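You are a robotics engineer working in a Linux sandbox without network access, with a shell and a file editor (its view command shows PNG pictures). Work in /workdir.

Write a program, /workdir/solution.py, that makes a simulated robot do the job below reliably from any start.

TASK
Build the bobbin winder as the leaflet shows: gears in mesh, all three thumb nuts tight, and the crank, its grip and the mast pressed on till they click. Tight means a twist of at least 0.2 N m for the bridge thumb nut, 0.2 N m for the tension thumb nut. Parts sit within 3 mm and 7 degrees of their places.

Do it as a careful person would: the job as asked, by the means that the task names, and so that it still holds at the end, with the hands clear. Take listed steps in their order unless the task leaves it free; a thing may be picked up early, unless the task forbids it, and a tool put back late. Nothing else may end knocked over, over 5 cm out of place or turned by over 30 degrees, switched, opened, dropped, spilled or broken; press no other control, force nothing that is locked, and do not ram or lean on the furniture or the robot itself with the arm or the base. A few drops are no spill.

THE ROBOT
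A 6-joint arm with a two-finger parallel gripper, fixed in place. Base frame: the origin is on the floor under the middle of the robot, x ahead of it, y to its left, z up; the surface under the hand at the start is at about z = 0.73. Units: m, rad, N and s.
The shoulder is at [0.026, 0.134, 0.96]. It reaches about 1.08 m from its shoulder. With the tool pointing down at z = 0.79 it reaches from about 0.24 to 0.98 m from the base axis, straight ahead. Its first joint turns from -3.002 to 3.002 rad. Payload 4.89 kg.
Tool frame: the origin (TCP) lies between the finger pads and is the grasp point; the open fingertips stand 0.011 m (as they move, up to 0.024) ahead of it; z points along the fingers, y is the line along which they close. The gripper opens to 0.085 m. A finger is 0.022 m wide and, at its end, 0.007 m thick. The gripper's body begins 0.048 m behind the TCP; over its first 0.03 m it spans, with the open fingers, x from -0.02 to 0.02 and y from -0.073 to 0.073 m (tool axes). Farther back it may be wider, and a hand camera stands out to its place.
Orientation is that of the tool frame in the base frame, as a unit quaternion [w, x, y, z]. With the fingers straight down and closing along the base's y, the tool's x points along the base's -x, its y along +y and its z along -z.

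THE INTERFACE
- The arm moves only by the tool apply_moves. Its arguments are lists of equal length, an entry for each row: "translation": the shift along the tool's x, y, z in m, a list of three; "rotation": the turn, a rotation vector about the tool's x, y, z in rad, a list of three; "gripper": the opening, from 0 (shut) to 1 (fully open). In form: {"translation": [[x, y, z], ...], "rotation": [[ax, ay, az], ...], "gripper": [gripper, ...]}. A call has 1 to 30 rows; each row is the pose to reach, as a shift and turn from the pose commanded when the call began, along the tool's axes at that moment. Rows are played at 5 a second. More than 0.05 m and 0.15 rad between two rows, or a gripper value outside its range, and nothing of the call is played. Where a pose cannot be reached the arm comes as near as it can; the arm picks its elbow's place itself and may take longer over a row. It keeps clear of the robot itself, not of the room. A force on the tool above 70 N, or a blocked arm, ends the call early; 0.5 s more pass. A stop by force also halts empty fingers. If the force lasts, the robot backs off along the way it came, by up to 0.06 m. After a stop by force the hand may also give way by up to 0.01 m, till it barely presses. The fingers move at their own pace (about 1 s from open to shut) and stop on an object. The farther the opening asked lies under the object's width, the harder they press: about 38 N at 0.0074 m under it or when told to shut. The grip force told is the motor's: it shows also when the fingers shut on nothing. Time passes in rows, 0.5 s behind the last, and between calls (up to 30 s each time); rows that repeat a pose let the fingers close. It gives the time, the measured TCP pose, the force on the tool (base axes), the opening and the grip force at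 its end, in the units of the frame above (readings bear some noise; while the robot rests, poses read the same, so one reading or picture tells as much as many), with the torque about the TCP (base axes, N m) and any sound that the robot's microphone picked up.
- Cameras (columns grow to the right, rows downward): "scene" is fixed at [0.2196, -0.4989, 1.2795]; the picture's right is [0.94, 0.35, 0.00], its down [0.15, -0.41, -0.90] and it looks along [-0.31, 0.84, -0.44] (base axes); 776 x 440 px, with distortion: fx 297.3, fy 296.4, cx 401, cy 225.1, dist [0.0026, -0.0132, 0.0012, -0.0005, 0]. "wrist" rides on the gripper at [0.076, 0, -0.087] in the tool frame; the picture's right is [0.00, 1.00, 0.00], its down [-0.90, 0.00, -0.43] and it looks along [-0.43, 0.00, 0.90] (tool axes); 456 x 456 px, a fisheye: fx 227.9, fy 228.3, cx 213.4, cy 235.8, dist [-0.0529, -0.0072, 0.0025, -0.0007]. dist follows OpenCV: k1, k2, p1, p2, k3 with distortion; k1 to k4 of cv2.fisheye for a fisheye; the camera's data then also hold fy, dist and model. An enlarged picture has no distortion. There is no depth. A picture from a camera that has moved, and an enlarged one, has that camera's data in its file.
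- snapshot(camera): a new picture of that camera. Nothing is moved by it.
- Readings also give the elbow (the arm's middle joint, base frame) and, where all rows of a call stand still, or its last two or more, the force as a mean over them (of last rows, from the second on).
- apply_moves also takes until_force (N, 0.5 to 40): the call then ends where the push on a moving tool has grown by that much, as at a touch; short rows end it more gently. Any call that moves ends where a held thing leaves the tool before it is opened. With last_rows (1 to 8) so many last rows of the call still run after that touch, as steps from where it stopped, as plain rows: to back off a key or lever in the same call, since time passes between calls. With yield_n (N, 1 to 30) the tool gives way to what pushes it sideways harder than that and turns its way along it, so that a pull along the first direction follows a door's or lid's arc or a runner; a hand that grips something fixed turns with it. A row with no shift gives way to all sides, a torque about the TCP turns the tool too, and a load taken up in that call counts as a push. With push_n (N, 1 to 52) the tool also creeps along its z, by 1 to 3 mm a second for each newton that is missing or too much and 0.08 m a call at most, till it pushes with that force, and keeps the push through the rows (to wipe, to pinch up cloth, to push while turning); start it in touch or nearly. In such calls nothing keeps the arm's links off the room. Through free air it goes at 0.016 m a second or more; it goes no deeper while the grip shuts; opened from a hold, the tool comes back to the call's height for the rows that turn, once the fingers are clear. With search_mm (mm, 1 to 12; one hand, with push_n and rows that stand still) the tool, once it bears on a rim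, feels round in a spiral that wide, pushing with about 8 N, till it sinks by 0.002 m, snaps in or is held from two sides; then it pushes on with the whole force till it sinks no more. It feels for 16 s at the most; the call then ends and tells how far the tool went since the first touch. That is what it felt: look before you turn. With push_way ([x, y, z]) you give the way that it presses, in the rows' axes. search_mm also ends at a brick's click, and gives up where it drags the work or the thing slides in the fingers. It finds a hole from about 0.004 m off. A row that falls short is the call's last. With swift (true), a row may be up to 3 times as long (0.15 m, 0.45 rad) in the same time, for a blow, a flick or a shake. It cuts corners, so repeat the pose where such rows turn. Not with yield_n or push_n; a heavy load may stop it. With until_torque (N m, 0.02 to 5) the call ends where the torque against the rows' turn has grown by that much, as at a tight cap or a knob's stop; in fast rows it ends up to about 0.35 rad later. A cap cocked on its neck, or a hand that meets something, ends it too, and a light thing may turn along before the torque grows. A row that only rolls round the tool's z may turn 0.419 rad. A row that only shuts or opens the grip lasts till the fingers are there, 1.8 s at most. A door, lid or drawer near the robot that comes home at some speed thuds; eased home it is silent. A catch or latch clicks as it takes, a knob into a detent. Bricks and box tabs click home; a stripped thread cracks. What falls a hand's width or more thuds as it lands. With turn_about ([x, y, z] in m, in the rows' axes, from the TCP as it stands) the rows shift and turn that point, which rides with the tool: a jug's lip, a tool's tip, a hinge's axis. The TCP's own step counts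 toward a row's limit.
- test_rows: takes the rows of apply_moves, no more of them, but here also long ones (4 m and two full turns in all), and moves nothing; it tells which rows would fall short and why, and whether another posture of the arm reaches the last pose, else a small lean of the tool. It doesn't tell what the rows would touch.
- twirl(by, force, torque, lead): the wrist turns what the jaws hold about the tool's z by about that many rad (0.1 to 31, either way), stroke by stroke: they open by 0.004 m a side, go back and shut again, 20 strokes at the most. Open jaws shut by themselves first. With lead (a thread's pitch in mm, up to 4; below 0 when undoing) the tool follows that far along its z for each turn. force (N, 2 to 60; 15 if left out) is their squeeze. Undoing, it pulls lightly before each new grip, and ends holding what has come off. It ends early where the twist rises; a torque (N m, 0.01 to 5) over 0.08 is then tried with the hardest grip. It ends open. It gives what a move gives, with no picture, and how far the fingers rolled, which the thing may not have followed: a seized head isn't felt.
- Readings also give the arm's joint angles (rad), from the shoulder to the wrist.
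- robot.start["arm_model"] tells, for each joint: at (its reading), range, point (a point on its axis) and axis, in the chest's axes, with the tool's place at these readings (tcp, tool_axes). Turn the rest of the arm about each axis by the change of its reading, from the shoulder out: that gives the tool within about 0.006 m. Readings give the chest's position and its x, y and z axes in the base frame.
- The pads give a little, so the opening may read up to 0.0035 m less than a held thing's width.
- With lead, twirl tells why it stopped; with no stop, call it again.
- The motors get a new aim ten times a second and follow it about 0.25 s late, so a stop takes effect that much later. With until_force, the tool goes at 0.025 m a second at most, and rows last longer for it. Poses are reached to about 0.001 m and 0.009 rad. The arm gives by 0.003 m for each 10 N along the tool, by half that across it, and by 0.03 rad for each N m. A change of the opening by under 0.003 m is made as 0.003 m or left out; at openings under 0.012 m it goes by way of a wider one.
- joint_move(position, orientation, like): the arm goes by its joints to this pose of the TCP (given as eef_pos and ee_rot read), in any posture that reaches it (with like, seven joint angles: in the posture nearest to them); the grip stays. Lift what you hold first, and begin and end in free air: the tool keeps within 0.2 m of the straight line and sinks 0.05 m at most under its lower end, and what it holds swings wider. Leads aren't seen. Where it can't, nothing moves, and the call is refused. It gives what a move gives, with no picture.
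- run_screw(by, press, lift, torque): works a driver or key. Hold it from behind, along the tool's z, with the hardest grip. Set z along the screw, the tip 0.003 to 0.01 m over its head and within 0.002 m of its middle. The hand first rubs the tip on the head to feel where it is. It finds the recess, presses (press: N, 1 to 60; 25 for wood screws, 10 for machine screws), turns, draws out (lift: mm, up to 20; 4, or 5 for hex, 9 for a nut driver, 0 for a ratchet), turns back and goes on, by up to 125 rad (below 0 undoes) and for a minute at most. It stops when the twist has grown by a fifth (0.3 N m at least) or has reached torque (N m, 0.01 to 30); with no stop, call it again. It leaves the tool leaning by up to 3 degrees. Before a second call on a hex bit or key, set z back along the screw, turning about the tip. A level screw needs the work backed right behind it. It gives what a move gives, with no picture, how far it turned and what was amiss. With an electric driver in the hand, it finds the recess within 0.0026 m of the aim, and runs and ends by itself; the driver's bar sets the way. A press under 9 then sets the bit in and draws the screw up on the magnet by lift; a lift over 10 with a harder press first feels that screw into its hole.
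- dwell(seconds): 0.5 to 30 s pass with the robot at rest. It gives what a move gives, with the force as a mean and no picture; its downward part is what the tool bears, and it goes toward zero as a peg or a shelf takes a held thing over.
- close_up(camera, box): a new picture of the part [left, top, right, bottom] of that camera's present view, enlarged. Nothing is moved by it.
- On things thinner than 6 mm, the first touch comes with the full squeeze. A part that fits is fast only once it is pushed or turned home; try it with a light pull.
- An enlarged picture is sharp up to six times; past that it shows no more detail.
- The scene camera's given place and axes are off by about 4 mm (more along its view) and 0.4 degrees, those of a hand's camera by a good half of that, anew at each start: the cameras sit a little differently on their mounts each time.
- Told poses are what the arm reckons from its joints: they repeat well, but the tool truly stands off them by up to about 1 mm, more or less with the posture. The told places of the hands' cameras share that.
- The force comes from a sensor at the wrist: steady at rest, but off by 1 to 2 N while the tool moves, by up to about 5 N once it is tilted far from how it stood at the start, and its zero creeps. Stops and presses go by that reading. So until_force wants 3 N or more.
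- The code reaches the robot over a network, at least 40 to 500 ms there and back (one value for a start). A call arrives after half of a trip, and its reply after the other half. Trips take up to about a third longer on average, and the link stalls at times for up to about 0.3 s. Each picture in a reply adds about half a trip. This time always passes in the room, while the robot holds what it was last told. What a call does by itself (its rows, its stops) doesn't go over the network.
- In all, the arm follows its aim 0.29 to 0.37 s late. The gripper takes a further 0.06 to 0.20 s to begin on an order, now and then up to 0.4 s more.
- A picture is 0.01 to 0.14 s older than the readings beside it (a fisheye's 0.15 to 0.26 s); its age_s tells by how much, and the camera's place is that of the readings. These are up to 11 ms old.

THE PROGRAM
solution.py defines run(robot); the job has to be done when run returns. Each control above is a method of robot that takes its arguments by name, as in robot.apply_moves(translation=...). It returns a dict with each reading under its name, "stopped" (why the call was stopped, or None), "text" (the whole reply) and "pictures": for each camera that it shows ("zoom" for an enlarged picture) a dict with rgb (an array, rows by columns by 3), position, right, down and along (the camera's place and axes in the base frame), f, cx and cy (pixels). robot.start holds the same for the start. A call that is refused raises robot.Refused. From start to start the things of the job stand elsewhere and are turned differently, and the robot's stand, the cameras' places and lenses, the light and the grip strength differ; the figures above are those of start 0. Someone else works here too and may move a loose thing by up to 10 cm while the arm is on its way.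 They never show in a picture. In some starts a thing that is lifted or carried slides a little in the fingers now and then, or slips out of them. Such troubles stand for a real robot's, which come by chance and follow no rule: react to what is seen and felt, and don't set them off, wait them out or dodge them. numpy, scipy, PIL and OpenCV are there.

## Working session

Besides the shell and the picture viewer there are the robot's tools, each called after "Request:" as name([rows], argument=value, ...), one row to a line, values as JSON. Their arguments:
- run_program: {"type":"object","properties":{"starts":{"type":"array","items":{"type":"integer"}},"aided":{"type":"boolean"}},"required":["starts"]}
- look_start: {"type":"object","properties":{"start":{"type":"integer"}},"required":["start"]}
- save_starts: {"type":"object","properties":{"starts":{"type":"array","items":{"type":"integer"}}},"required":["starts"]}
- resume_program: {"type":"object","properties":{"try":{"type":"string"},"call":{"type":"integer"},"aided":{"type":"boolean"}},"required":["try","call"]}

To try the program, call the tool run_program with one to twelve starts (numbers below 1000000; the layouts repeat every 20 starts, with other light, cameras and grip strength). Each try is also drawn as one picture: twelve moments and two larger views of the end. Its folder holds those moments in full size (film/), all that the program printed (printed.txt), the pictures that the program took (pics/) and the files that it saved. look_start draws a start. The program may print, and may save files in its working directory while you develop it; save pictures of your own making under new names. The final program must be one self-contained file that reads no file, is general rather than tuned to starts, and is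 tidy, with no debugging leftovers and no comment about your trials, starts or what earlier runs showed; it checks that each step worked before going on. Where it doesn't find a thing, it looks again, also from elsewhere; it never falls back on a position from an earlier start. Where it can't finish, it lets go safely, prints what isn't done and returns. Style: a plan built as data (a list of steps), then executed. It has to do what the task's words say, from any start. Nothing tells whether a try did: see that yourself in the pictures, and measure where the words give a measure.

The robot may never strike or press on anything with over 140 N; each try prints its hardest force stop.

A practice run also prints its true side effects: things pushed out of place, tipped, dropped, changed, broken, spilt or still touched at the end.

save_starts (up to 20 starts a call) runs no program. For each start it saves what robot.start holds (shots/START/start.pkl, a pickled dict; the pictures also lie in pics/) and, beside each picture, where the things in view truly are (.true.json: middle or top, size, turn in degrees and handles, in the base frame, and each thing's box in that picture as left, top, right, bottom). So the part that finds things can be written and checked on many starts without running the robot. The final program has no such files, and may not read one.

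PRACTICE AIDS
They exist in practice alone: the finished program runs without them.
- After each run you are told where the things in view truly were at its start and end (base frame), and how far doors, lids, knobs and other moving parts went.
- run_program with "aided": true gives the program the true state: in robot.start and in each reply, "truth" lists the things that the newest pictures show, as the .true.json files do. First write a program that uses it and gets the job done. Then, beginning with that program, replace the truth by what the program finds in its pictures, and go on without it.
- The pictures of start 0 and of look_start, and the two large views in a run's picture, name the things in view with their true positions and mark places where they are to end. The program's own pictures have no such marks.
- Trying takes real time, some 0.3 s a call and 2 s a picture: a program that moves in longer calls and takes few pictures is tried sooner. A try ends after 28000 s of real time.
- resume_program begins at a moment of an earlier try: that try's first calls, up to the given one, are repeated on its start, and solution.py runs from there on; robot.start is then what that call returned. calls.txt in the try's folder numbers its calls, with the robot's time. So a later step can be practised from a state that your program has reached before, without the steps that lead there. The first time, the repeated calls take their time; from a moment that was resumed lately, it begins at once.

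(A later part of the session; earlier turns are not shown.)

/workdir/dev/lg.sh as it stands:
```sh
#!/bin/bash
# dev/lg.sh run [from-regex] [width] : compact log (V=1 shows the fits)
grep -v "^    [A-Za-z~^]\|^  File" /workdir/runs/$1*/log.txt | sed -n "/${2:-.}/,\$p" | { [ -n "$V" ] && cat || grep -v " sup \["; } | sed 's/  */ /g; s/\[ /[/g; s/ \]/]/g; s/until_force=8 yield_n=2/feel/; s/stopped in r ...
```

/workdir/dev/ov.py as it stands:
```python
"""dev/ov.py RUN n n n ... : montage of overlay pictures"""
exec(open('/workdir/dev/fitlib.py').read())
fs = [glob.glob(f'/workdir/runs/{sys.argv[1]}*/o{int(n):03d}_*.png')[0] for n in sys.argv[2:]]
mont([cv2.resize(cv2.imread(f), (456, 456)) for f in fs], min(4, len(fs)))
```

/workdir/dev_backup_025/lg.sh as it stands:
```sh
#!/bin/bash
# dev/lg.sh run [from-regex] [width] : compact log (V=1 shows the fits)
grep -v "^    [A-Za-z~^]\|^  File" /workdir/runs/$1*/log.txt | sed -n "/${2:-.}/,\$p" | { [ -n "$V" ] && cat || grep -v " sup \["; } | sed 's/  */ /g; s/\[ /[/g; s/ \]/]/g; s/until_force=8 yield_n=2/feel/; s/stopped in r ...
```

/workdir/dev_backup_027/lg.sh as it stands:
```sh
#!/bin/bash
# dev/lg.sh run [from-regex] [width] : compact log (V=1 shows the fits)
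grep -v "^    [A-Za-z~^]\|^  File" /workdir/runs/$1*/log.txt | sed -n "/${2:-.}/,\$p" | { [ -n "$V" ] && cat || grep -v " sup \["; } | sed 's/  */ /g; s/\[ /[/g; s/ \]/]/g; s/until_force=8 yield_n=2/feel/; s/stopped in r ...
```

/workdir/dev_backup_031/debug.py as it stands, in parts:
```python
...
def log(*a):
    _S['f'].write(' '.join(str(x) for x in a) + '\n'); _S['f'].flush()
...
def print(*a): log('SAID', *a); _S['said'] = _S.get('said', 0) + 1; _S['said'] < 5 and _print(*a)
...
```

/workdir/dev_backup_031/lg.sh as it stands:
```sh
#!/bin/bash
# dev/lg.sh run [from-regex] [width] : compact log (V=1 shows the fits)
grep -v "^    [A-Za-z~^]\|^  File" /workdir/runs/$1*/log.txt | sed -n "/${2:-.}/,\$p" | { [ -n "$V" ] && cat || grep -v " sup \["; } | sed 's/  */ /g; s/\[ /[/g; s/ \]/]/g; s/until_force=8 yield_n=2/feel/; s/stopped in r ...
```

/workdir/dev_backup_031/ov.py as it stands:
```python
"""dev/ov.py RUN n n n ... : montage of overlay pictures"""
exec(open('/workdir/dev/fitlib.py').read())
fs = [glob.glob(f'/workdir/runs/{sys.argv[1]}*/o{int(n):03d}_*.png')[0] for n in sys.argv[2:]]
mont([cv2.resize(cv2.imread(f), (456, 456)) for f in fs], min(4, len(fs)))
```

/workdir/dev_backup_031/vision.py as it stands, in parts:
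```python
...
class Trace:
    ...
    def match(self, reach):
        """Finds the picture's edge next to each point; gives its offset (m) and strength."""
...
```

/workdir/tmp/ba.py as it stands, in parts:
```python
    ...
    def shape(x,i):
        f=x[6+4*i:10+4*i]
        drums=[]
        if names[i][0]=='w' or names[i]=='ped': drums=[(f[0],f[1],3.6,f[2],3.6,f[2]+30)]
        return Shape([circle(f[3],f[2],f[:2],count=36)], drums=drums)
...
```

Request:
run_program(starts=[68,69,70,71,72,73,74,75,76,77])

```text
start 68: the program ran to its end; ended at 1538 s after 441 calls; force stops 0; side effects: none; picture: runs/031_start68/film.png
truly, at the start (base frame, m): winder base middle [0.542, 0.369, 0.765], turned -118.0 degrees; large gear middle [0.858, 0.247, 0.762], turned -72.0 degrees; middle gear middle [0.765, 0.225, 0.748], turned -49.0 degrees; spindle gear middle [0.837, 0.138, 0.755], turned -106.0 degrees; bridge spacer middle [0.585, 0.149, 0.737], turned 25.0 degrees; bridge spacer middle [0.753, 0.175, 0.744], turned 49.0 degrees; gear bridge middle [0.713, 0.266, 0.748], turned 41.0 degrees; bare steel bobbin middle [0.18, 0.595, 0.743], turned 164.0 degrees; tension disc middle [0.302, 0.592, 0.747], turned -45.0 degrees; tension disc middle [0.353, 0.541, 0.747], turned -45.0 degrees; tension felt middle [0.251, 0.643, 0.747], turned -45.0 degrees; tension spring middle [0.346, 0.762, 0.744], turned -90.0 degrees; cone holder middle [0.308, 0.682, 0.753], turned -45.0 degrees; small thread cone middle [0.536, 0.725, 0.769], turned 44.0 degrees; bridge thumb nut middle [0.785, 0.109, 0.744], turned -49.0 degrees; bridge thumb nut middle [0.187, 0.54, 0.74], turned -154.0 degrees
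truly, at the end (base frame, m): winder base middle [0.542, 0.369, 0.765], turned -118.0 degrees; large gear middle [0.508, 0.305, 0.772], turned -27.0 degrees; middle gear middle [0.534, 0.353, 0.758], turned -101.0 degrees; spindle gear middle [0.548, 0.379, 0.765], turned -81.0 degrees; gear bridge middle [0.523, 0.333, 0.763], turned -118.0 degrees; bare steel bobbin middle [0.548, 0.379, 0.774], turned 130.0 degrees; tension disc middle [0.553, 0.476, 0.767], turned -72.0 degrees; tension disc middle [0.553, 0.476, 0.762], turned -60.0 degrees; tension felt middle [0.553, 0.477, 0.758], turned -76.0 degrees; tension spring middle [0.553, 0.476, 0.776], turned -117.0 degrees; cone holder middle [0.622, 0.454, 0.762], turned -70.0 degrees; small thread cone middle [0.622, 0.454, 0.789], turned 19.0 degrees; bridge thumb nut middle [0.563, 0.41, 0.773], turned 1.0 degrees; bridge thumb nut middle [0.483, 0.256, 0.773], turned 144.0 degrees; winder crank middle [0.5, 0.288, 0.8], turned -117.0 degrees; crank grip middle [0.491, 0.271, 0.813], turned 7.0 degrees
The bobbin winder is built.

start 69: the program ran to its end; ended at 1429 s after 451 calls; force stops 0; side effects: none; picture: runs/031_start69/film.png
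truly, at the start (base frame, m): winder base middle [0.41, 0.504, 0.765], turned -28.0 degrees; large gear middle [0.714, 0.276, 0.762], turned 0.0 degrees; middle gear middle [0.6, 0.255, 0.748], turned -47.0 degrees; spindle gear middle [0.644, 0.208, 0.755], turned -47.0 degrees; bridge spacer middle [0.548, 0.22, 0.744], turned -47.0 degrees; bridge spacer middle [0.438, 0.219, 0.744], turned 41.0 degrees; gear bridge middle [0.547, 0.295, 0.748], turned 43.0 degrees; bare steel bobbin middle [0.035, 0.631, 0.743], turned 171.0 degrees; tension disc middle [0.125, 0.627, 0.747], turned -45.0 degrees; tension disc middle [0.176, 0.576, 0.747], turned -45.0 degrees; tension felt middle [0.074, 0.678, 0.747], turned -45.0 degrees; tension spring middle [0.181, 0.853, 0.737], turned 166.0 degrees; cone holder middle [0.131, 0.718, 0.753], turned -45.0 degrees; small thread cone middle [0.317, 0.814, 0.769], turned -71.0 degrees; bridge thumb nut middle [0.602, 0.099, 0.744], turned -141.0 degrees; bridge thumb nut middle [0.103, 0.581, 0.744], turned 108.0 degrees
truly, at the end (base frame, m): winder base middle [0.405, 0.505, 0.765], turned -28.0 degrees; large gear middle [0.469, 0.471, 0.772], turned 63.0 degrees; middle gear middle [0.421, 0.497, 0.758], turned -70.0 degrees; spindle gear middle [0.395, 0.511, 0.765], turned 60.0 degrees; gear bridge middle [0.441, 0.486, 0.763], turned -28.0 degrees; bare steel bobbin middle [0.395, 0.511, 0.774], turned 158.0 degrees; tension disc middle [0.299, 0.518, 0.762], turned -73.0 degrees; tension disc middle [0.299, 0.517, 0.767], turned -53.0 degrees; tension felt middle [0.298, 0.518, 0.758], turned -99.0 degrees; cone holder middle [0.322, 0.587, 0.762], turned -61.0 degrees; small thread cone middle [0.322, 0.587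, 0.789], turned -85.0 degrees; bridge thumb nut middle [0.518, 0.445, 0.773], turned -132.0 degrees; bridge thumb nut middle [0.365, 0.527, 0.773], turned 52.0 degrees; winder crank middle [0.486, 0.463, 0.8], turned -27.0 degrees; crank grip middle [0.503, 0.454, 0.813], turned -144.0 degrees; tension thumb nut middle [0.298, 0.517, 0.791], turned -110.0 degrees
left spacer: the part slipped out of the fingers
left thumb nut: the left thumb nut is not fast
The bobbin winder is built.

start 70: the program ran to its end; ended at 1227 s after 437 calls; force stops 0; side effects: none; picture: runs/031_start70/film.png
truly, at the start (base frame, m): winder base middle [0.365, 0.525, 0.765], turned -133.0 degrees; large gear middle [0.694, 0.33, 0.762], turned -41.0 degrees; middle gear middle [0.642, 0.264, 0.748], turned 4.0 degrees; spindle gear middle [0.686, 0.207, 0.755], turned -111.0 degrees; bridge spacer middle [0.572, 0.239, 0.744], turned -41.0 degrees; bridge spacer middle [0.602, 0.219, 0.744], turned 120.0 degrees; gear bridge middle [0.563, 0.314, 0.748], turned 49.0 degrees; bare steel bobbin middle [0.01, 0.628, 0.736], turned 117.0 degrees; tension disc middle [0.161, 0.663, 0.747], turned -45.0 degrees; tension disc middle [0.211, 0.612, 0.747], turned -45.0 degrees; tension felt middle [0.11, 0.713, 0.747], turned -45.0 degrees; tension spring middle [0.264, 0.721, 0.744], turned 148.0 degrees; cone holder middle [0.197, 0.736, 0.753], turned -111.0 degrees; small thread cone middle [0.37, 0.888, 0.769], turned -84.0 degrees; bridge thumb nut middle [0.656, 0.167, 0.744], turned -41.0 degrees; bridge thumb nut middle [0.164, 0.564, 0.744], turned -45.0 degrees
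truly, at the end (base frame, m): winder base middle [0.365, 0.525, 0.765], turned -133.0 degrees; large gear middle [0.315, 0.472, 0.772], turned -43.0 degrees; middle gear middle [0.353, 0.512, 0.758], turned -13.0 degrees; spindle gear middle [0.373, 0.534, 0.765], turned -75.0 degrees; gear bridge middle [0.337, 0.496, 0.763], turned -133.0 degrees; bare steel bobbin middle [0.373, 0.534, 0.774], turned -179.0 degrees; tension disc middle [0.403, 0.626, 0.762], turned -60.0 degrees; tension disc middle [0.404, 0.626, 0.767], turned -60.0 degrees; tension felt middle [0.404, 0.626, 0.758], turned -70.0 degrees; tension spring middle [0.403, 0.626, 0.776], turned 131.0 degrees; cone holder middle [0.464, 0.586, 0.762], turned -137.0 degrees; small thread cone middle [0.464, 0.587, 0.789], turned -122.0 degrees; bridge thumb nut middle [0.396, 0.559, 0.773], turned 14.0 degrees; bridge thumb nut middle [0.278, 0.432, 0.773], turned -87.0 degrees; winder crank middle [0.302, 0.459, 0.8], turned -133.0 degrees; crank grip middle [0.289, 0.445, 0.813], turned 10.0 degrees
bobbin: the part slipped out of the fingers
The bobbin winder is built.

start 71: the program ran to its end; ended at 1274 s after 419 calls; force stops 0; side effects: none; picture: runs/031_start71/film.png
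truly, at the start (base frame, m): winder base middle [0.311, 0.415, 0.765], turned -136.0 degrees; large gear middle [0.662, 0.221, 0.762], turned -45.0 degrees; middle gear middle [0.602, 0.145, 0.748], turned 130.0 degrees; spindle gear middle [0.724, 0.166, 0.755], turned -37.0 degrees; bridge spacer middle [0.438, 0.219, 0.737], turned 92.0 degrees; bridge spacer middle [0.529, 0.155, 0.744], turned 18.0 degrees; gear bridge middle [0.53, 0.213, 0.748], turned 45.0 degrees; bare steel bobbin middle [0.091, 0.476, 0.743], turned -73.0 degrees; tension disc middle [0.125, 0.556, 0.747], turned -45.0 degrees; tension disc middle [0.176, 0.506, 0.747], turned -45.0 degrees; tension felt middle [0.074, 0.607, 0.747], turned -45.0 degrees; tension spring middle [0.193, 0.607, 0.744], turned 4.0 degrees; cone holder middle [0.164, 0.677, 0.753], turned -148.0 degrees; small thread cone middle [0.288, 0.757, 0.769], turned -110.0 degrees; bridge thumb nut middle [0.627, 0.098, 0.744], turned -111.0 degrees; bridge thumb nut middle [0.113, 0.443, 0.744], turned 42.0 degrees
truly, at the end (base frame, m): winder base middle [0.311, 0.414, 0.765], turned -136.0 degrees; large gear middle [0.259, 0.364, 0.772], turned -46.0 degrees; middle gear middle [0.298, 0.402, 0.758], turned 125.0 degrees; spindle gear middle [0.32, 0.423, 0.765], turned -21.0 degrees; gear bridge middle [0.282, 0.386, 0.763], turned -136.0 degrees; bare steel bobbin middle [0.32, 0.423, 0.774], turned -74.0 degrees; tension disc middle [0.355, 0.513, 0.762], turned -74.0 degrees; tension disc middle [0.355, 0.513, 0.767], turned -64.0 degrees; tension felt middle [0.355, 0.513, 0.758], turned -73.0 degrees; tension spring middle [0.355, 0.513, 0.776], turned -12.0 degrees; cone holder middle [0.414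, 0.47, 0.762], turned 167.0 degrees; small thread cone middle [0.414, 0.469, 0.789], turned -143.0 degrees; bridge thumb nut middle [0.344, 0.447, 0.773], turned -120.0 degrees; bridge thumb nut middle [0.219, 0.325, 0.773], turned 3.0 degrees; winder crank middle [0.245, 0.351, 0.8], turned -136.0 degrees; crank grip middle [0.232, 0.337, 0.813], turned -163.0 degrees
The bobbin winder is built.

start 72: the program ran to its end; ended at 1182 s after 426 calls; force stops 0; side effects: none; picture: runs/031_start72/film.png
truly, at the start (base frame, m): winder base middle [0.363, 0.376, 0.765], turned 54.0 degrees; large gear middle [0.664, 0.226, 0.762], turned 176.0 degrees; middle gear middle [0.548, 0.218, 0.748], turned -45.0 degrees; spindle gear middle [0.593, 0.173, 0.755], turned -45.0 degrees; bridge spacer middle [0.41, 0.108, 0.737], turned 127.0 degrees; bridge spacer middle [0.377, 0.177, 0.744], turned -170.0 degrees; gear bridge middle [0.493, 0.257, 0.748], turned 45.0 degrees; bare steel bobbin middle [0.042, 0.544, 0.743], turned -45.0 degrees; tension disc middle [0.09, 0.592, 0.747], turned -45.0 degrees; tension disc middle [0.141, 0.541, 0.747], turned -45.0 degrees; tension felt middle [0.039, 0.643, 0.747], turned -45.0 degrees; tension spring middle [0.199, 0.604, 0.744], turned 128.0 degrees; cone holder middle [0.095, 0.682, 0.753], turned -45.0 degrees; small thread cone middle [0.222, 0.78, 0.769], turned 95.0 degrees; bridge thumb nut middle [0.575, 0.104, 0.744], turned -45.0 degrees; bridge thumb nut middle [0.141, 0.613, 0.744], turned -32.0 degrees
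truly, at the end (base frame, m): winder base middle [0.362, 0.376, 0.765], turned 53.0 degrees; large gear middle [0.405, 0.435, 0.772], turned -127.0 degrees; middle gear middle [0.373, 0.391, 0.758], turned -105.0 degrees; spindle gear middle [0.355, 0.367, 0.765], turned -8.0 degrees; gear bridge middle [0.386, 0.41, 0.763], turned 53.0 degrees; bare steel bobbin middle [0.355, 0.367, 0.774], turned -21.0 degrees; tension disc middle [0.334, 0.273, 0.762], turned -99.0 degrees; tension disc middle [0.334, 0.273, 0.767], turned -98.0 degrees; tension felt middle [0.333, 0.272, 0.758], turned -105.0 degrees; cone holder middle [0.269, 0.306, 0.762], turned -79.0 degrees; small thread cone middle [0.269, 0.306, 0.789], turned 67.0 degrees; bridge thumb nut middle [0.334, 0.34, 0.773], turned -8.0 degrees; bridge thumb nut middle [0.438, 0.479, 0.773], turned -76.0 degrees; winder crank middle [0.416, 0.45, 0.8], turned 53.0 degrees; crank grip middle [0.428, 0.465, 0.813], turned -3.0 degrees; tension thumb nut middle [0.334, 0.272, 0.791], turned -32.0 degrees
The bobbin winder is built.

start 73: the program ran to its end; ended at 1315 s after 454 calls; force stops 0; side effects: none; picture: runs/031_start73/film.png
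truly, at the start (base frame, m): winder base middle [0.41, 0.463, 0.765], turned 43.0 degrees; large gear middle [0.739, 0.315, 0.762], turned -72.0 degrees; middle gear middle [0.474, 0.257, 0.741], turned -98.0 degrees; spindle gear middle [0.683, 0.162, 0.755], turned 142.0 degrees; bridge spacer middle [0.637, 0.251, 0.744], turned 119.0 degrees; bridge spacer middle [0.648, 0.178, 0.744], turned -44.0 degrees; gear bridge middle [0.602, 0.292, 0.748], turned 46.0 degrees; bare steel bobbin middle [0.254, 0.862, 0.736], turned -158.0 degrees; tension disc middle [0.191, 0.615, 0.747], turned -46.0 degrees; tension disc middle [0.241, 0.563, 0.747], turned -46.0 degrees; tension felt middle [0.141, 0.667, 0.747], turned -46.0 degrees; tension spring middle [0.089, 0.623, 0.744], turned -32.0 degrees; cone holder middle [0.202, 0.719, 0.753], turned -11.0 degrees; small thread cone middle [0.414, 0.738, 0.769], turned -76.0 degrees; bridge thumb nut middle [0.79, 0.239, 0.744], turned 58.0 degrees; bridge thumb nut middle [0.193, 0.517, 0.744], turned -46.0 degrees
truly, at the end (base frame, m): winder base middle [0.407, 0.465, 0.765], turned 42.0 degrees; large gear middle [0.461, 0.513, 0.772], turned -47.0 degrees; middle gear middle [0.421, 0.476, 0.758], turned -157.0 degrees; spindle gear middle [0.398, 0.457, 0.765], turned 162.0 degrees; gear bridge middle [0.438, 0.493, 0.763], turned 42.0 degrees; bare steel bobbin middle [0.399, 0.457, 0.774], turned 123.0 degrees; tension disc middle [0.36, 0.368, 0.762], turned -82.0 degrees; tension disc middle [0.359, 0.368, 0.767], turned -65.0 degrees; tension felt middle [0.36, 0.368, 0.758], turned -85.0 degrees; tension spring middle [0.359, 0.368, 0.776], turned -68.0 degrees; cone holder middle [0.302, 0.413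, 0.762], turned -45.0 degrees; small thread cone middle [0.303, 0.414, 0.789], turned -95.0 degrees; bridge thumb nut middle [0.502, 0.55, 0.773], turned 68.0 degrees; bridge thumb nut middle [0.373, 0.434, 0.773], turned -58.0 degrees; winder crank middle [0.474, 0.526, 0.8], turned 43.0 degrees; crank grip middle [0.489, 0.539, 0.813], turned 167.0 degrees
The bobbin winder is built.

start 74: the program ran to its end; ended at 1567 s after 522 calls; force stops 0; side effects: none; picture: runs/031_start74/film.png
truly, at the start (base frame, m): winder base middle [0.426, 0.55, 0.765], turned 21.0 degrees; large gear middle [0.742, 0.368, 0.762], turned -44.0 degrees; middle gear middle [0.636, 0.278, 0.748], turned -83.0 degrees; spindle gear middle [0.802, 0.312, 0.755], turned -25.0 degrees; bridge spacer middle [0.568, 0.419, 0.737], turned -31.0 degrees; bridge spacer middle [0.458, 0.275, 0.737], turned 111.0 degrees; gear bridge middle [0.611, 0.359, 0.748], turned 46.0 degrees; bare steel bobbin middle [0.124, 0.673, 0.743], turned 1.0 degrees; tension disc middle [0.196, 0.698, 0.747], turned -45.0 degrees; tension disc middle [0.247, 0.647, 0.747], turned -45.0 degrees; tension felt middle [0.145, 0.749, 0.747], turned -45.0 degrees; tension spring middle [0.175, 0.774, 0.744], turned -9.0 degrees; cone holder middle [0.254, 0.757, 0.753], turned 66.0 degrees; small thread cone middle [0.406, 0.89, 0.769], turned -99.0 degrees; bridge thumb nut middle [0.722, 0.282, 0.744], turned -130.0 degrees; bridge thumb nut middle [0.161, 0.603, 0.744], turned -62.0 degrees
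truly, at the end (base frame, m): winder base middle [0.422, 0.558, 0.765], turned 19.0 degrees; large gear middle [0.491, 0.581, 0.772], turned 19.0 degrees; middle gear middle [0.44, 0.564, 0.758], turned 13.0 degrees; spindle gear middle [0.411, 0.554, 0.765], turned 0.0 degrees; gear bridge middle [0.462, 0.57, 0.763], turned 18.0 degrees; bare steel bobbin middle [0.412, 0.554, 0.774], turned 125.0 degrees; tension disc middle [0.341, 0.488, 0.767], turned -44.0 degrees; tension disc middle [0.341, 0.488, 0.762], turned -35.0 degrees; tension spring middle [0.34, 0.487, 0.776], turned -32.0 degrees; cone holder middle [0.306, 0.553, 0.762], turned 38.0 degrees; small thread cone middle [0.307, 0.553, 0.789], turned -60.0 degrees; bridge thumb nut middle [0.379, 0.543, 0.773], turned -140.0 degrees; winder crank middle [0.509, 0.587, 0.8], turned 19.0 degrees; crank grip middle [0.527, 0.593, 0.813], turned 165.0 degrees; tension thumb nut middle [0.34, 0.488, 0.791], turned -43.0 degrees; thread mast middle [0.357, 0.589, 0.807], turned -49.0 degrees
cone holder: the part slipped out of the fingers
The bobbin winder is built.

start 75: the program ran to its end; ended at 1265 s after 443 calls; force stops 0; side effects: none; picture: runs/031_start75/film.png
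truly, at the start (base frame, m): winder base middle [0.45, 0.461, 0.765], turned -23.0 degrees; large gear middle [0.708, 0.256, 0.762], turned -48.0 degrees; middle gear middle [0.629, 0.215, 0.748], turned -48.0 degrees; spindle gear middle [0.608, 0.122, 0.755], turned 0.0 degrees; bridge spacer middle [0.472, 0.236, 0.737], turned 140.0 degrees; bridge spacer middle [0.497, 0.088, 0.737], turned 96.0 degrees; gear bridge middle [0.576, 0.256, 0.748], turned 42.0 degrees; bare steel bobbin middle [0.201, 0.643, 0.743], turned -120.0 degrees; tension disc middle [0.161, 0.592, 0.747], turned -45.0 degrees; tension disc middle [0.211, 0.541, 0.747], turned -45.0 degrees; tension felt middle [0.11, 0.643, 0.747], turned -45.0 degrees; tension spring middle [0.202, 0.725, 0.744], turned 167.0 degrees; cone holder middle [0.069, 0.578, 0.753], turned -50.0 degrees; small thread cone middle [0.29, 0.817, 0.769], turned 47.0 degrees; bridge thumb nut middle [0.749, 0.183, 0.744], turned 84.0 degrees; bridge thumb nut middle [0.114, 0.506, 0.744], turned 67.0 degrees
truly, at the end (base frame, m): winder base middle [0.45, 0.461, 0.765], turned -23.0 degrees; large gear middle [0.517, 0.433, 0.772], turned -22.0 degrees; middle gear middle [0.466, 0.454, 0.758], turned -41.0 degrees; spindle gear middle [0.439, 0.466, 0.765], turned 93.0 degrees; gear bridge middle [0.488, 0.446, 0.763], turned -23.0 degrees; bare steel bobbin middle [0.439, 0.467, 0.774], turned -95.0 degrees; tension disc middle [0.343, 0.463, 0.767], turned -76.0 degrees; tension disc middle [0.342, 0.463, 0.762], turned -69.0 degrees; tension felt middle [0.342, 0.463, 0.758], turned -87.0 degrees; tension spring middle [0.342, 0.463, 0.776], turned 138.0 degrees; cone holder middle [0.359, 0.534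, 0.762], turned -76.0 degrees; small thread cone middle [0.358, 0.535, 0.789], turned 25.0 degrees; bridge thumb nut middle [0.407, 0.479, 0.773], turned 72.0 degrees; winder crank middle [0.534, 0.426, 0.8], turned -22.0 degrees; crank grip middle [0.552, 0.419, 0.813], turned 144.0 degrees; tension thumb nut middle [0.342, 0.463, 0.791], turned 79.0 degrees
thread mast: the thread mast is stuck above its place
thread mast: the thread mast is stuck above its place
thread mast: the thread mast is stuck above its place
thread mast: the thread mast is stuck above its place

start 76: the program ran to its end; ended at 1366 s after 455 calls; force stops 0; side effects: none; picture: runs/031_start76/film.png
truly, at the start (base frame, m): winder base middle [0.428, 0.43, 0.765], turned 79.0 degrees; large gear middle [0.73, 0.299, 0.762], turned -45.0 degrees; middle gear middle [0.654, 0.254, 0.748], turned -45.0 degrees; spindle gear middle [0.694, 0.173, 0.755], turned 64.0 degrees; bridge spacer middle [0.58, 0.346, 0.737], turned -67.0 degrees; bridge spacer middle [0.53, 0.129, 0.737], turned -154.0 degrees; gear bridge middle [0.599, 0.292, 0.748], turned 45.0 degrees; bare steel bobbin middle [0.185, 0.73, 0.743], turned -80.0 degrees; tension disc middle [0.204, 0.621, 0.747], turned -33.0 degrees; tension disc middle [0.264, 0.582, 0.747], turned -33.0 degrees; tension felt middle [0.143, 0.66, 0.747], turned -33.0 degrees; tension spring middle [0.312, 0.672, 0.744], turned 81.0 degrees; cone holder middle [0.257, 0.686, 0.753], turned 145.0 degrees; small thread cone middle [0.333, 0.848, 0.769], turned -115.0 degrees; bridge thumb nut middle [0.784, 0.233, 0.744], turned 83.0 degrees; bridge thumb nut middle [0.162, 0.594, 0.744], turned 70.0 degrees
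truly, at the end (base frame, m): winder base middle [0.428, 0.43, 0.765], turned 78.0 degrees; large gear middle [0.443, 0.501, 0.772], turned -13.0 degrees; middle gear middle [0.432, 0.447, 0.758], turned -81.0 degrees; spindle gear middle [0.426, 0.418, 0.765], turned 104.0 degrees; gear bridge middle [0.437, 0.47, 0.763], turned 78.0 degrees; bare steel bobbin middle [0.426, 0.418, 0.774], turned -153.0 degrees; tension disc middle [0.447, 0.324, 0.767], turned -69.0 degrees; tension disc middle [0.447, 0.324, 0.762], turned -66.0 degrees; tension felt middle [0.447, 0.324, 0.758], turned -80.0 degrees; tension spring middle [0.447, 0.324, 0.776], turned 38.0 degrees; cone holder middle [0.374, 0.327, 0.762], turned 115.0 degrees; small thread cone middle [0.375, 0.328, 0.789], turned -67.0 degrees; bridge thumb nut middle [0.454, 0.555, 0.773], turned 134.0 degrees; bridge thumb nut middle [0.419, 0.385, 0.773], turned -81.0 degrees; winder crank middle [0.447, 0.519, 0.8], turned 77.0 degrees; crank grip middle [0.451, 0.538, 0.813], turned 1.0 degrees
lower disc: the part slipped out of the fingers
thread cone: row 1 steps farther than a row can; nothing moved
The bobbin winder is built.

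start 77: the program ran to its end; ended at 1404 s after 427 calls; force stops 0; side effects: none; picture: runs/031_start77/film.png
truly, at the start (base frame, m): winder base middle [0.488, 0.428, 0.765], turned 118.0 degrees; large gear middle [0.754, 0.216, 0.762], turned 128.0 degrees; middle gear middle [0.653, 0.161, 0.748], turned -128.0 degrees; spindle gear middle [0.699, 0.138, 0.755], turned -45.0 degrees; bridge spacer middle [0.441, 0.153, 0.737], turned 25.0 degrees; bridge spacer middle [0.518, 0.124, 0.744], turned 1.0 degrees; gear bridge middle [0.599, 0.221, 0.748], turned 45.0 degrees; bare steel bobbin middle [0.104, 0.525, 0.743], turned 165.0 degrees; tension disc middle [0.181, 0.565, 0.747], turned -49.0 degrees; tension disc middle [0.228, 0.511, 0.747], turned -49.0 degrees; tension felt middle [0.134, 0.619, 0.747], turned -49.0 degrees; tension spring middle [0.138, 0.574, 0.744], turned 130.0 degrees; cone holder middle [0.172, 0.47, 0.753], turned -152.0 degrees; small thread cone middle [0.26, 0.729, 0.776], turned -80.0 degrees; bridge thumb nut middle [0.67, 0.052, 0.744], turned 140.0 degrees; bridge thumb nut middle [0.248, 0.613, 0.744], turned -83.0 degrees
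truly, at the end (base frame, m): winder base middle [0.487, 0.427, 0.765], turned 118.0 degrees; large gear middle [0.453, 0.491, 0.772], turned 113.0 degrees; middle gear middle [0.479, 0.444, 0.758], turned -49.0 degrees; spindle gear middle [0.493, 0.417, 0.765], turned -21.0 degrees; gear bridge middle [0.468, 0.463, 0.763], turned 118.0 degrees; bare steel bobbin middle [0.494, 0.417, 0.774], turned 48.0 degrees; tension disc middle [0.569, 0.358, 0.762], turned -67.0 degrees; tension disc middle [0.569, 0.358, 0.767], turned -82.0 degrees; tension felt middle [0.57, 0.358, 0.758], turned -95.0 degrees; tension spring middle [0.569, 0.358, 0.776], turned 75.0 degrees; cone holder middle [0.511, 0.314, 0.762], turned 164.0 degrees; small thread cone middle [0.511, 0.314, 0.789], turned -122.0 degrees; bridge thumb nut middle [0.427, 0.541, 0.773], turned 162.0 degrees; bridge thumb nut middle [0.509, 0.387, 0.773], turned -78.0 degrees; winder crank middle [0.446, 0.508, 0.8], turned 113.0 degrees; crank grip middle [0.439, 0.526, 0.813], turned -117.0 degrees
The bobbin winder is built.
```

```bash
cd /workdir && V=1 dev/lg.sh 031_start75 "== thread mast" 170 | head -48; cat runs/031_start75/printed.txt
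```

```text
== thread mast #397 t=1184.7 real 2116
 locate o302 d [0.13 -0.02 -0.] rot [0. 0. -0.] sup [0.99] z 737.0
 grasp [298.8 673.46 737.] yaw 9.0 tilt 0.1 sc 0.71 cost 0.02 gap 22 pitch 0 roll -1.30 [0. 0. 132.49]
 measure o303 d [0.11 -0.53 -0.71] rot [-0.16 -0.07 -0.] sup [0.86, 0.51] z 736.2
 measure o305 d [0.01 -0.35 -0.] rot [-0.11 0.06 -1.17] sup [0.78, 0.43] z 737.0
 measure o307 d [-0.09 0.18 -0.] rot [-0.11 0.06 -0.92] sup [0.78, 0.43] z 737.0
 measured True [298.81 673.11 737.] yaw 9.0 tilt 0.1 sc 0.63
 #403 t 1196.0 z 868.9 gap 11.5 gf 43.9 F [0.3 0.2 0.9] Tz -0.02 
 fit o309 d [-0.37 0.08 0.] rot [-0.02 -0.24 1.57] sup [0.53] z 737.0
 held [0.1 0.37 131.95] tilt 0.4 yaw 157.4 sc 0.53
 fit_base o310 d [0.35 0.39 0.] rot [-0. -0. 0.32] sup [0.36] z 746.0
 fit_base o311 d [0.03 0.03 -0.] rot [0. 0. -0.] sup [0.31] z 746.0
 fit o312 d [-0.92 -0.34 0.] rot [0.03 0.01 0.03] sup [0.1] z 770.1
 fit o313 d [-0.05 -0.47 0.07] rot [0.17 0.08 1.82] sup [0.28] z 772.8
 held [-11.59 -1.06 129.1] tilt 6.0 yaw 159.1 sc 0.28
 #409 feel t 1205.5 z 883.0 gap 11.3 gf 43.5 F [0.1 0.7 1.2] Tz -0.02 STOP: touch 
 #410 push_n=5 t 1212.2 z 881.8 gap 11.3 gf 43.1 F [-0.3 0.5 6.] Tz -0.02 
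 #412 push_n=8 t 1219.9 z 881.3 gap 11.5 gf 43.9 F [-1.2 -0.4 7.4] Tz -0.04 
 #414 push_n=20 t 1227.7 z 878.3 gap 11.3 gf 44.1 F [-1.5 -0.8 20.5] Tz -0.06 
 #415 t 1228.7 z 879.1 gap 11.3 gf 44.1 F [-0.1 0.7 4.8] Tz -0.05 
 left 3.49 side [-0.21 0.76]
 #416 t 1230.6 z 879.2 gap 22.1 gf 0.0 F [0.2 0.7 0.7] Tz -0.04 
 sight_mounted o314 d [0.06 -0.08 1.55] rot [-0.09 -0.26 -6.43] sup [0.5] z 750.0
 sight_mounted o315 d [0.04 -0.1 0.57] rot [-0.12 -0.32 -6.8] sup [0.49] z 750.4
 height 4.05 yaw 8.6
 #420 t 1235.2 z 904.1 gap 0.0 gf 35.2 F [0.3 -0.1 0.7] Tz -0.03 
 #421 until_force=4 t 1238.2 z 893.0 gap 0.0 gf 35.5 F [0.2 -0.1 1.] Tz -0.02 STOP: touch 
 #422 push_n=50 t 1240.9 z 891.6 gap 0.0 gf 34.4 F [-5.7 -6.3 50.2] Tz -0.02 heard: snap
 #423 t 1242.0 z 891.7 gap 0.0 gf 34.7 F [-0.7 -0.7 9.6] Tz -0.04 
 #425 t 1245.6 z 904.7 gap 31.9 gf 0.1 F [-0.4 0.5 0.7] Tz -0.02 
 sight_mounted o316 d [0.06 -0.08 0.84] rot [-0.12 -0.27 -6.89] sup [0.47] z 749.3
 sight_mounted o317 d [0.06 -0.08 0.35] rot [-0.1 -0.23 -6.44] sup [0.46] z 749.1
 height 3.34 yaw 1.7
SAID thread mast: the thread mast is stuck above its place
== thread mast #427 t=1247.4 real 2283
 sight_mounted o318 d [0.06 -0.07 -0.5] rot [0.06 -0.05 0.35] sup [0.48] z 748.0
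 sight_mounted o319 d [0.05 -0.07 -0.84] rot [0.07 -0.03 -0.38] sup [0.45] z 747.9
 height 2.00 yaw 2.0
 sight_mounted o320 d [0.08 -0.07 0.11] rot [-0.01 -0.12 -3.29] sup [0.52] z 748.6
 sight_mounted o321 d [0.07 -0.05 -0.79] rot [0.02 -0.07 -2.23] sup [0.48] z 748.3
 height 2.61 yaw -1.3
SAID thread mast: the thread mast is stuck above its place
== thread mast #430 t=1249.5 real 2285
 sight_mounted o322 d [0.08 -0.1 0.8] rot [0.01 -0.08 -0.96] sup [0.45] z 749.3
 sight_mounted o323 d [0.06 -0.11 0.07] rot [-0.05 -0.19 -6.03] sup [0.52] z 750.2
 height 3.30 yaw -2.2
 sight_mounted o324 d [0.06 -0.07 0.99] rot [0.03 -0.05 4.56] sup [0.42] z 749.5
 sight_mounted o325 d [0.09 -0.1 -0.05] rot [-0.03 -0.19 -1.57] sup [0.5] z 750.5
thread mast: the thread mast is stuck above its place
thread mast: the thread mast is stuck above its place
thread mast: the thread mast is stuck above its place
thread mast: the thread mast is stuck above its place
```

```bash
cd /workdir && dev/lg.sh 031_start69 "== left thumb" 200 | sed -n 1,30p; echo; dev/lg.sh 031_start76 "== thread cone" 200 | head -16; for s in 68 69 70 71 72 73 74 75 76 77; do echo -n "$s: snaps $(grep -c 'heard: snap' runs/031_start$s/log.txt) twists $(grep -c 'twist at the wrist rose' runs/031_start$s/log.txt) leant $(grep -c leant runs/031_start$s/log.txt); "; done
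```

```text
== left thumb nut #158 t=323.3 real 454
 grasp [102.11 581.52 737.] yaw 3.7 tilt 0.1 sc 0.59 cost 0.35 gap 36 pitch 0 roll -1.00 [0. 0. 29.47]
 measured True [102.27 581.53 737.] yaw 3.7 tilt 0.0 sc 0.51
 #164 t 338.0 z 765.9 gap 26.1 gf 50.8 F [-0.3 0.1 0.2] Tz 0.01 
 held [0.29 0.01 29.02] tilt 0.3 yaw -165.8 sc 0.53
 held [0.33 -0.09 29.03] tilt 0.3 yaw -162.9 sc 0.57
 #170 feel t 349.9 z 801.1 gap 26.1 gf 51.1 F [-0.2 0.7 -1.] Tz 0.0 STOP: touch 
 left 6.07 side [-0.37 -0.33]
 #171 t 351.7 z 801.1 gap 36.7 gf 0.2 F [-0.3 0.7 -0.3] Tz 0.02 
 height 5.98 yaw -14.9
 #175 twirl  t 420.2 z 801.8 gap 38.2 gf 0.1 F [0.2 0.8 -0.4] Tz -0.02 fingers rolled: 17.104|strokes: 6
 #177 twirl  t 485.7 z 799.0 gap 38.2 gf 0.0 F [-0.7 0. -0.4] Tz 0.0 fingers rolled: 15.708|strokes: 6
 #179 twirl  t 528.5 z 800.7 gap 47.6 gf 51.2 F [-0.7 0.7 -1.1] Tz 0.06 STOP: the grip shut on nothing fingers rolled: 3.142|strokes: 2|stopped: the grip shut on nothing
 #180 t 534.7 z 800.8 gap 47.6 gf 51.0 F [-0.8 0.4 1.8] Tz 0.08 
SAID left thumb nut: the left thumb nut is not fast
== left thumb nut #182 t=538.8 real 808
 height 0.57 yaw -14.9
 #188 twirl  t 564.6 z 797.7 gap 37.8 gf 0.0 F [0. 0.3 -1.1] Tz 0.0 STOP: TWIST fingers rolled: 1.885|strokes: 3
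 #189 t 566.0 z 797.7 gap 35.1 gf 0.0 F [-0.1 0.6 -1.] Tz -0.01 
 height -0.40 yaw -14.9
== right thumb nut #191 t=567.8 real 857
 grasp [601.83 100.33 737.] yaw -6.1 tilt 0.1 sc 0.55 cost 0.88 gap 36 pitch 0 roll 2.42 [0. 0. 29.47]
 measured True [602.41 99.92 737.48] yaw -6.0 tilt 3.4 sc 0.58
 grasp [602.41 99.92 737.48] yaw -6.0 tilt 3.4 sc 0.58 cost 0.83 gap 36 pitch 0 roll 2.67 [0. 0. 29.47]
 measured True [602.38 99.69 737.17] yaw -6.0 tilt 4.4 sc 0.58
 #199 t 586.0 z 766.4 gap 25.7 gf 49.6 F [-0.3 0.5 0.] Tz 0.01 
 held [0.44 0.08 29.58] tilt 0.3 yaw -23.8 sc 0.58
 held [0.38 0.07 29.58] tilt 0.2 yaw -23.8 sc 0.54
 #205 feel t 599.1 z 801.0 gap 25.7 gf 50.1 F [-0.7 1.8 -0.4] Tz -0.02 STOP: touch 
 left 5.42 side [0.41 -0.7]

== thread cone #362 t=1183.3 real 1883
 host [-113.66 31.5 -0.] yaw -102.7 tilt 0.0
 grasp [332.93 849.02 730.] yaw -0.4 tilt 0.3 sc 0.49 cost 2.30 gap 49 pitch 12 roll -2.11 [-12.06 -0. 70.99]
 measured True [332.88 848.88 730.] yaw -0.4 tilt 0.1 sc 0.77
 #371 t 1202.6 z 801.5 gap 38.5 gf 43.2 F [0.1 -0.9 0.7] Tz -0.02 
 held [-12.02 0. 70.6] tilt 11.7 yaw 119.2 sc 0.62
 set down
 #375 until_force=4 t 1214.5 z 808.4 gap 38.5 gf 43.5 F [0.2 0. 1.3] Tz 0.0 STOP: touch 
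 #376 t 1216.0 z 808.3 gap 49.0 gf 0.2 F [0.2 -0.2 0.9] Tz -0.01 
 grasp [272.99 700.02 737.] yaw 75.0 tilt 0.0 sc 0.45 cost 0.02 gap 49 pitch 0 roll -0.83 [0. 0. 72.26]
 measured True [272.99 700.18 737.01] yaw 75.0 tilt 0.0 sc 0.66
 #383 t 1230.6 z 809.7 gap 38.2 gf 43.7 F [0.1 -0.5 1.3] Tz -0.01 
 held [-0. -0.03 72.4] tilt 0.2 yaw 119.9 sc 0.60
 held [8.67 -2.55 63.57] tilt 8.8 yaw 118.8 sc 0.16
SAID thread cone: row 1 steps farther than a row can; nothing moved
 set down
68: snaps 3 twists 3 leant 0; 69: snaps 3 twists 3 leant 0; 70: snaps 3 twists 3 leant 0; 71: snaps 3 twists 3 leant 0; 72: snaps 3 twists 3 leant 0; 73: snaps 3 twists 3 leant 0; 74: snaps 3 twists 3 leant 0; 75: snaps 3 twists 3 leant 0; 76: snaps 3 twists 3 leant 0; 77: snaps 3 twists 3 leant 0; 
```

```bash
cd /workdir && V=1 dev/lg.sh 031_start76 "#383" 150 | head -22 | grep -v "measure o"; V=1 dev/lg.sh 031_start76 "#383" 150 | grep -o " fit o[0-9]*" | head -3 | tr -d 'fito ' | xargs echo > tmp/n.txt; python3 dev/ov.py 031_start76 $(cat tmp/n.txt) && cp tmp/a.png tmp/b.png && python3 dev/ov.py 031_start75 309 312 313 316 && python3 -c "
import cv2,numpy as np
a,b=cv2.imread('/workdir/tmp/b.png'),cv2.imread('/workdir/tmp/a.png'); a=cv2.resize(a,(1275,425)); a=np.pad(a,((0,0),(0,b.shape[1]-1275),(0,0))); cv2.imwrite('/workdir/tmp/a.png',np.vstack([a,b]))"
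```

```text
 #383 t 1230.6 z 809.7 gap 38.2 gf 43.7 F [0.1 -0.5 1.3] Tz -0.01 
 fit o293 d [0.04 0.02 0.] rot [0.01 0.09 -0.24] sup [0.6] z 737.0
 held [-0. -0.03 72.4] tilt 0.2 yaw 119.9 sc 0.60
 fit_base o294 d [0.38 -0.14 0.] rot [-0. 0. -0.2] sup [0.51] z 746.0
 fit_base o295 d [-0.25 0.06 0.] rot [-0. -0. 0.01] sup [0.62] z 746.0
 fit o296 d [-0.43 0.19 -0.] rot [0.03 0. -0.04] sup [0.09] z 787.0
 fit o297 d [0. -0.45 -0.4] rot [0.05 0.07 -0.86] sup [0.16] z 795.9
 held [8.67 -2.55 63.57] tilt 8.8 yaw 118.8 sc 0.16
SAID thread cone: row 1 steps farther than a row can; nothing moved
 set down
 #390 t 1245.3 z 819.6 gap 34.9 gf 44.3 F [2.6 0. 13.6] Tz 0.04 
 #391 until_force=4 t 1246.5 z 818.8 gap 34.9 gf 43.5 F [-0.9 -0.2 1.6] Tz 0.01 STOP: touch 
 #392 t 1248.2 z 819.8 gap 49.3 gf 0.1 F [0. -0.5 0.1] Tz 0.01 
== thread cone #393 t=1250.1 real 1949
 fit_base o298 d [0.23 0.33 -0.] rot [-0. -0. 0.04] sup [0.64] z 746.0
 fit_base o299 d [-0.05 -0.29 -0.] rot [0. -0. -0.08] sup [0.53] z 746.0
 sight_host o300 d [-0.02 0.07 0.] rot [0.02 -0.03 0.] sup [0.9] z 746.0
 host [-112.78 31.29 -0.] yaw -102.7 tilt 0.0
 locate o301 d [0.12 -0.22 -0.] rot [-0.03 -0.06 1.22] sup [0.84] z 730.0
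 grasp [284.47 404.9 730.] yaw 75.0 tilt 0.1 sc 0.45 cost 0.03 gap 49 pitch 0 roll -0.51 [0. 0. 72.26]
```

View /workdir/tmp/a.png

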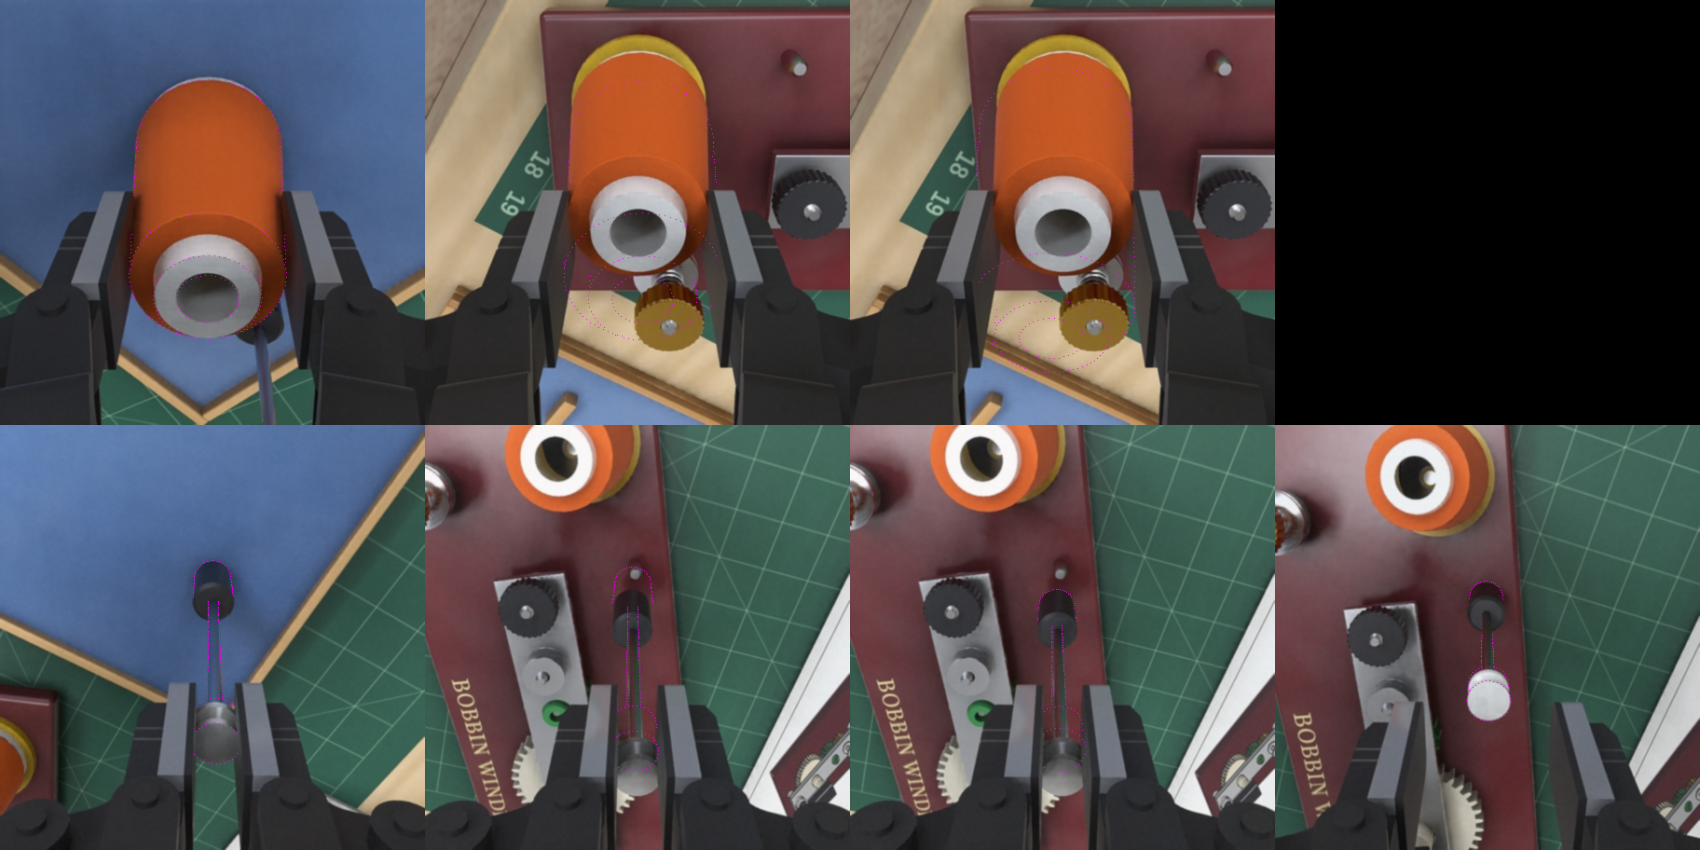

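```bash
cd /workdir && python3 - <<'EOF'
import glob, re
for f in sorted(glob.glob('/workdir/runs/0[12]*_start*/log.txt')+glob.glob('/workdir/runs/03*_start*/log.txt')):
    L = open(f).read().split('\n'); tag=''; last=None; n=0
    for i,l in enumerate(L):
        if l.startswith('=='): tag=l.split('#')[0][3:]; last=None
        m = re.match(r'\s+held \[(.*)\] tilt (\S+) yaw (\S+) sc (\S+)', l)
        if m:
            p=[float(x) for x in m.group(1).split()]; cur=(p,float(m.group(2)),float(m.group(4)))
            two = L[i-1].strip().startswith('fit o') and L[i-2].strip().startswith('fit o')
            if two and last and (cur[2] < 0.6*last[2] or max(abs(a-b) for a,b in zip(p,last[0]))>1.5):
                print(f.split('/')[-2], tag, L[i-1].split()[1], [round(a-b,1) for a,b in zip(p,last[0])], 'tilt', cur[1], 'sc', last[2], cur[2])
            last=cur
EOF
grep -c "slipped" runs/031*/log.txt | tr '\n' ' '; grep -h -B3 "SAID.*slipped" runs/031*/log.txt runs/027*/log.txt | grep "#" | cut -c1-200 | grep -i "stop\|left" | head
```

```text
023_start29 middle gear  o037 [1.7, -0.1, -1.1] tilt 2.6 sc 0.84 0.71
024_start35 crank grip  o140 [3.0, -1.6, 8.9] tilt 9.6 sc 0.57 0.14
024_start36 thread cone  o251 [-0.3, -0.3, 3.5] tilt 0.2 sc 0.57 0.58
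024_start37 crank  o125 [1.8, 1.0, 7.0] tilt 9.6 sc 0.7 0.26
024_start48 right thumb nut  o113 [-1.4, 0.1, 6.6] tilt 7.6 sc 0.54 0.12
025_start2 thread cone  o483 [-0.2, 0.2, 3.8] tilt 0.8 sc 0.59 0.57
025_start3 thread cone  o486 [-0.1, 0.0, 3.6] tilt 0.7 sc 0.62 0.68
027_start61 large gear  o027 [-0.0, 0.1, 2.5] tilt 0.4 sc 0.65 0.67
027_start63 bridge  o098 [-0.2, -0.0, 3.5] tilt 0.2 sc 0.7 0.81
031_start74 spindle gear  o020 [-0.1, -0.0, 2.0] tilt 1.0 sc 0.69 0.72
031_start75 bobbin  o299 [0.1, 0.0, -2.4] tilt 0.1 sc 0.83 0.65
031_start75 thread mast  o313 [-11.7, -1.4, -2.8] tilt 6.0 sc 0.53 0.28
031_start76 thread cone  o297 [8.7, -2.5, -8.8] tilt 8.8 sc 0.6 0.16
runs/031_start68/log.txt:0 runs/031_start69/log.txt:1 runs/031_start70/log.txt:1 runs/031_start71/log.txt:0 runs/031_start72/log.txt:0 runs/031_start73/log.txt:0 runs/031_start74/log.txt:1 runs/031_start75/log.txt:0 runs/031_start76/log.txt:1 runs/031_start77/log.txt:0     #99   t 202.8 z 796.5 gap 3.9 gf 0.0 F [-0.2  0.3 -0.3] Tz 0.0 STOP: stopped in row 6: the held thing left the tool 
    #383   t 1148.3 z 787.7 gap 8.2 gf 0.1 F [-0.5 -0.3  0.2] Tz 0.03 STOP: stopped in row 20: the held thing left the tool 
    #414   t 1335.6 z 818.4 gap 16.4 gf 0.0 F [ 0.1  1.3 -1.3] Tz -0.02 STOP: stopped in row 5: the held thing left the tool 
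    #263   t 829.6 z 787.8 gap 16.6 gf 0.1 F [-0.6 -0.1  0.8] Tz -0.01 STOP: stopped in row 5: the held thing left the tool 
    #128   t 282.0 z 783.2 gap 22.0 gf 0.1 F [ 0.6  0.3 -0.1] Tz -0.01 STOP: stopped in row 3: the held thing left the tool 
    #188   t 549.5 z 781.9 gap 13.9 gf 0.1 F [ 0.5  0.6 -0.7] Tz 0.01 STOP: stopped in row 1: the held thing left the tool 
    #287   t 873.2 z 786.0 gap 8.1 gf 0.1 F [-0.6  0.4  0.4] Tz 0.0 STOP: stopped in row 3: the held thing left the tool 
    #52   t 82.4 z 812.5 gap 1.3 gf 0.2 F [ 1.2 -1.1  0.9] Tz -0.02 STOP: stopped in row 10: the held thing left the tool 
    #366   t 1178.0 z 808.1 gap 16.4 gf 0.1 F [ 0.7  1.4 -0.6] Tz 0.01 STOP: stopped in row 7: the held thing left the tool 
```

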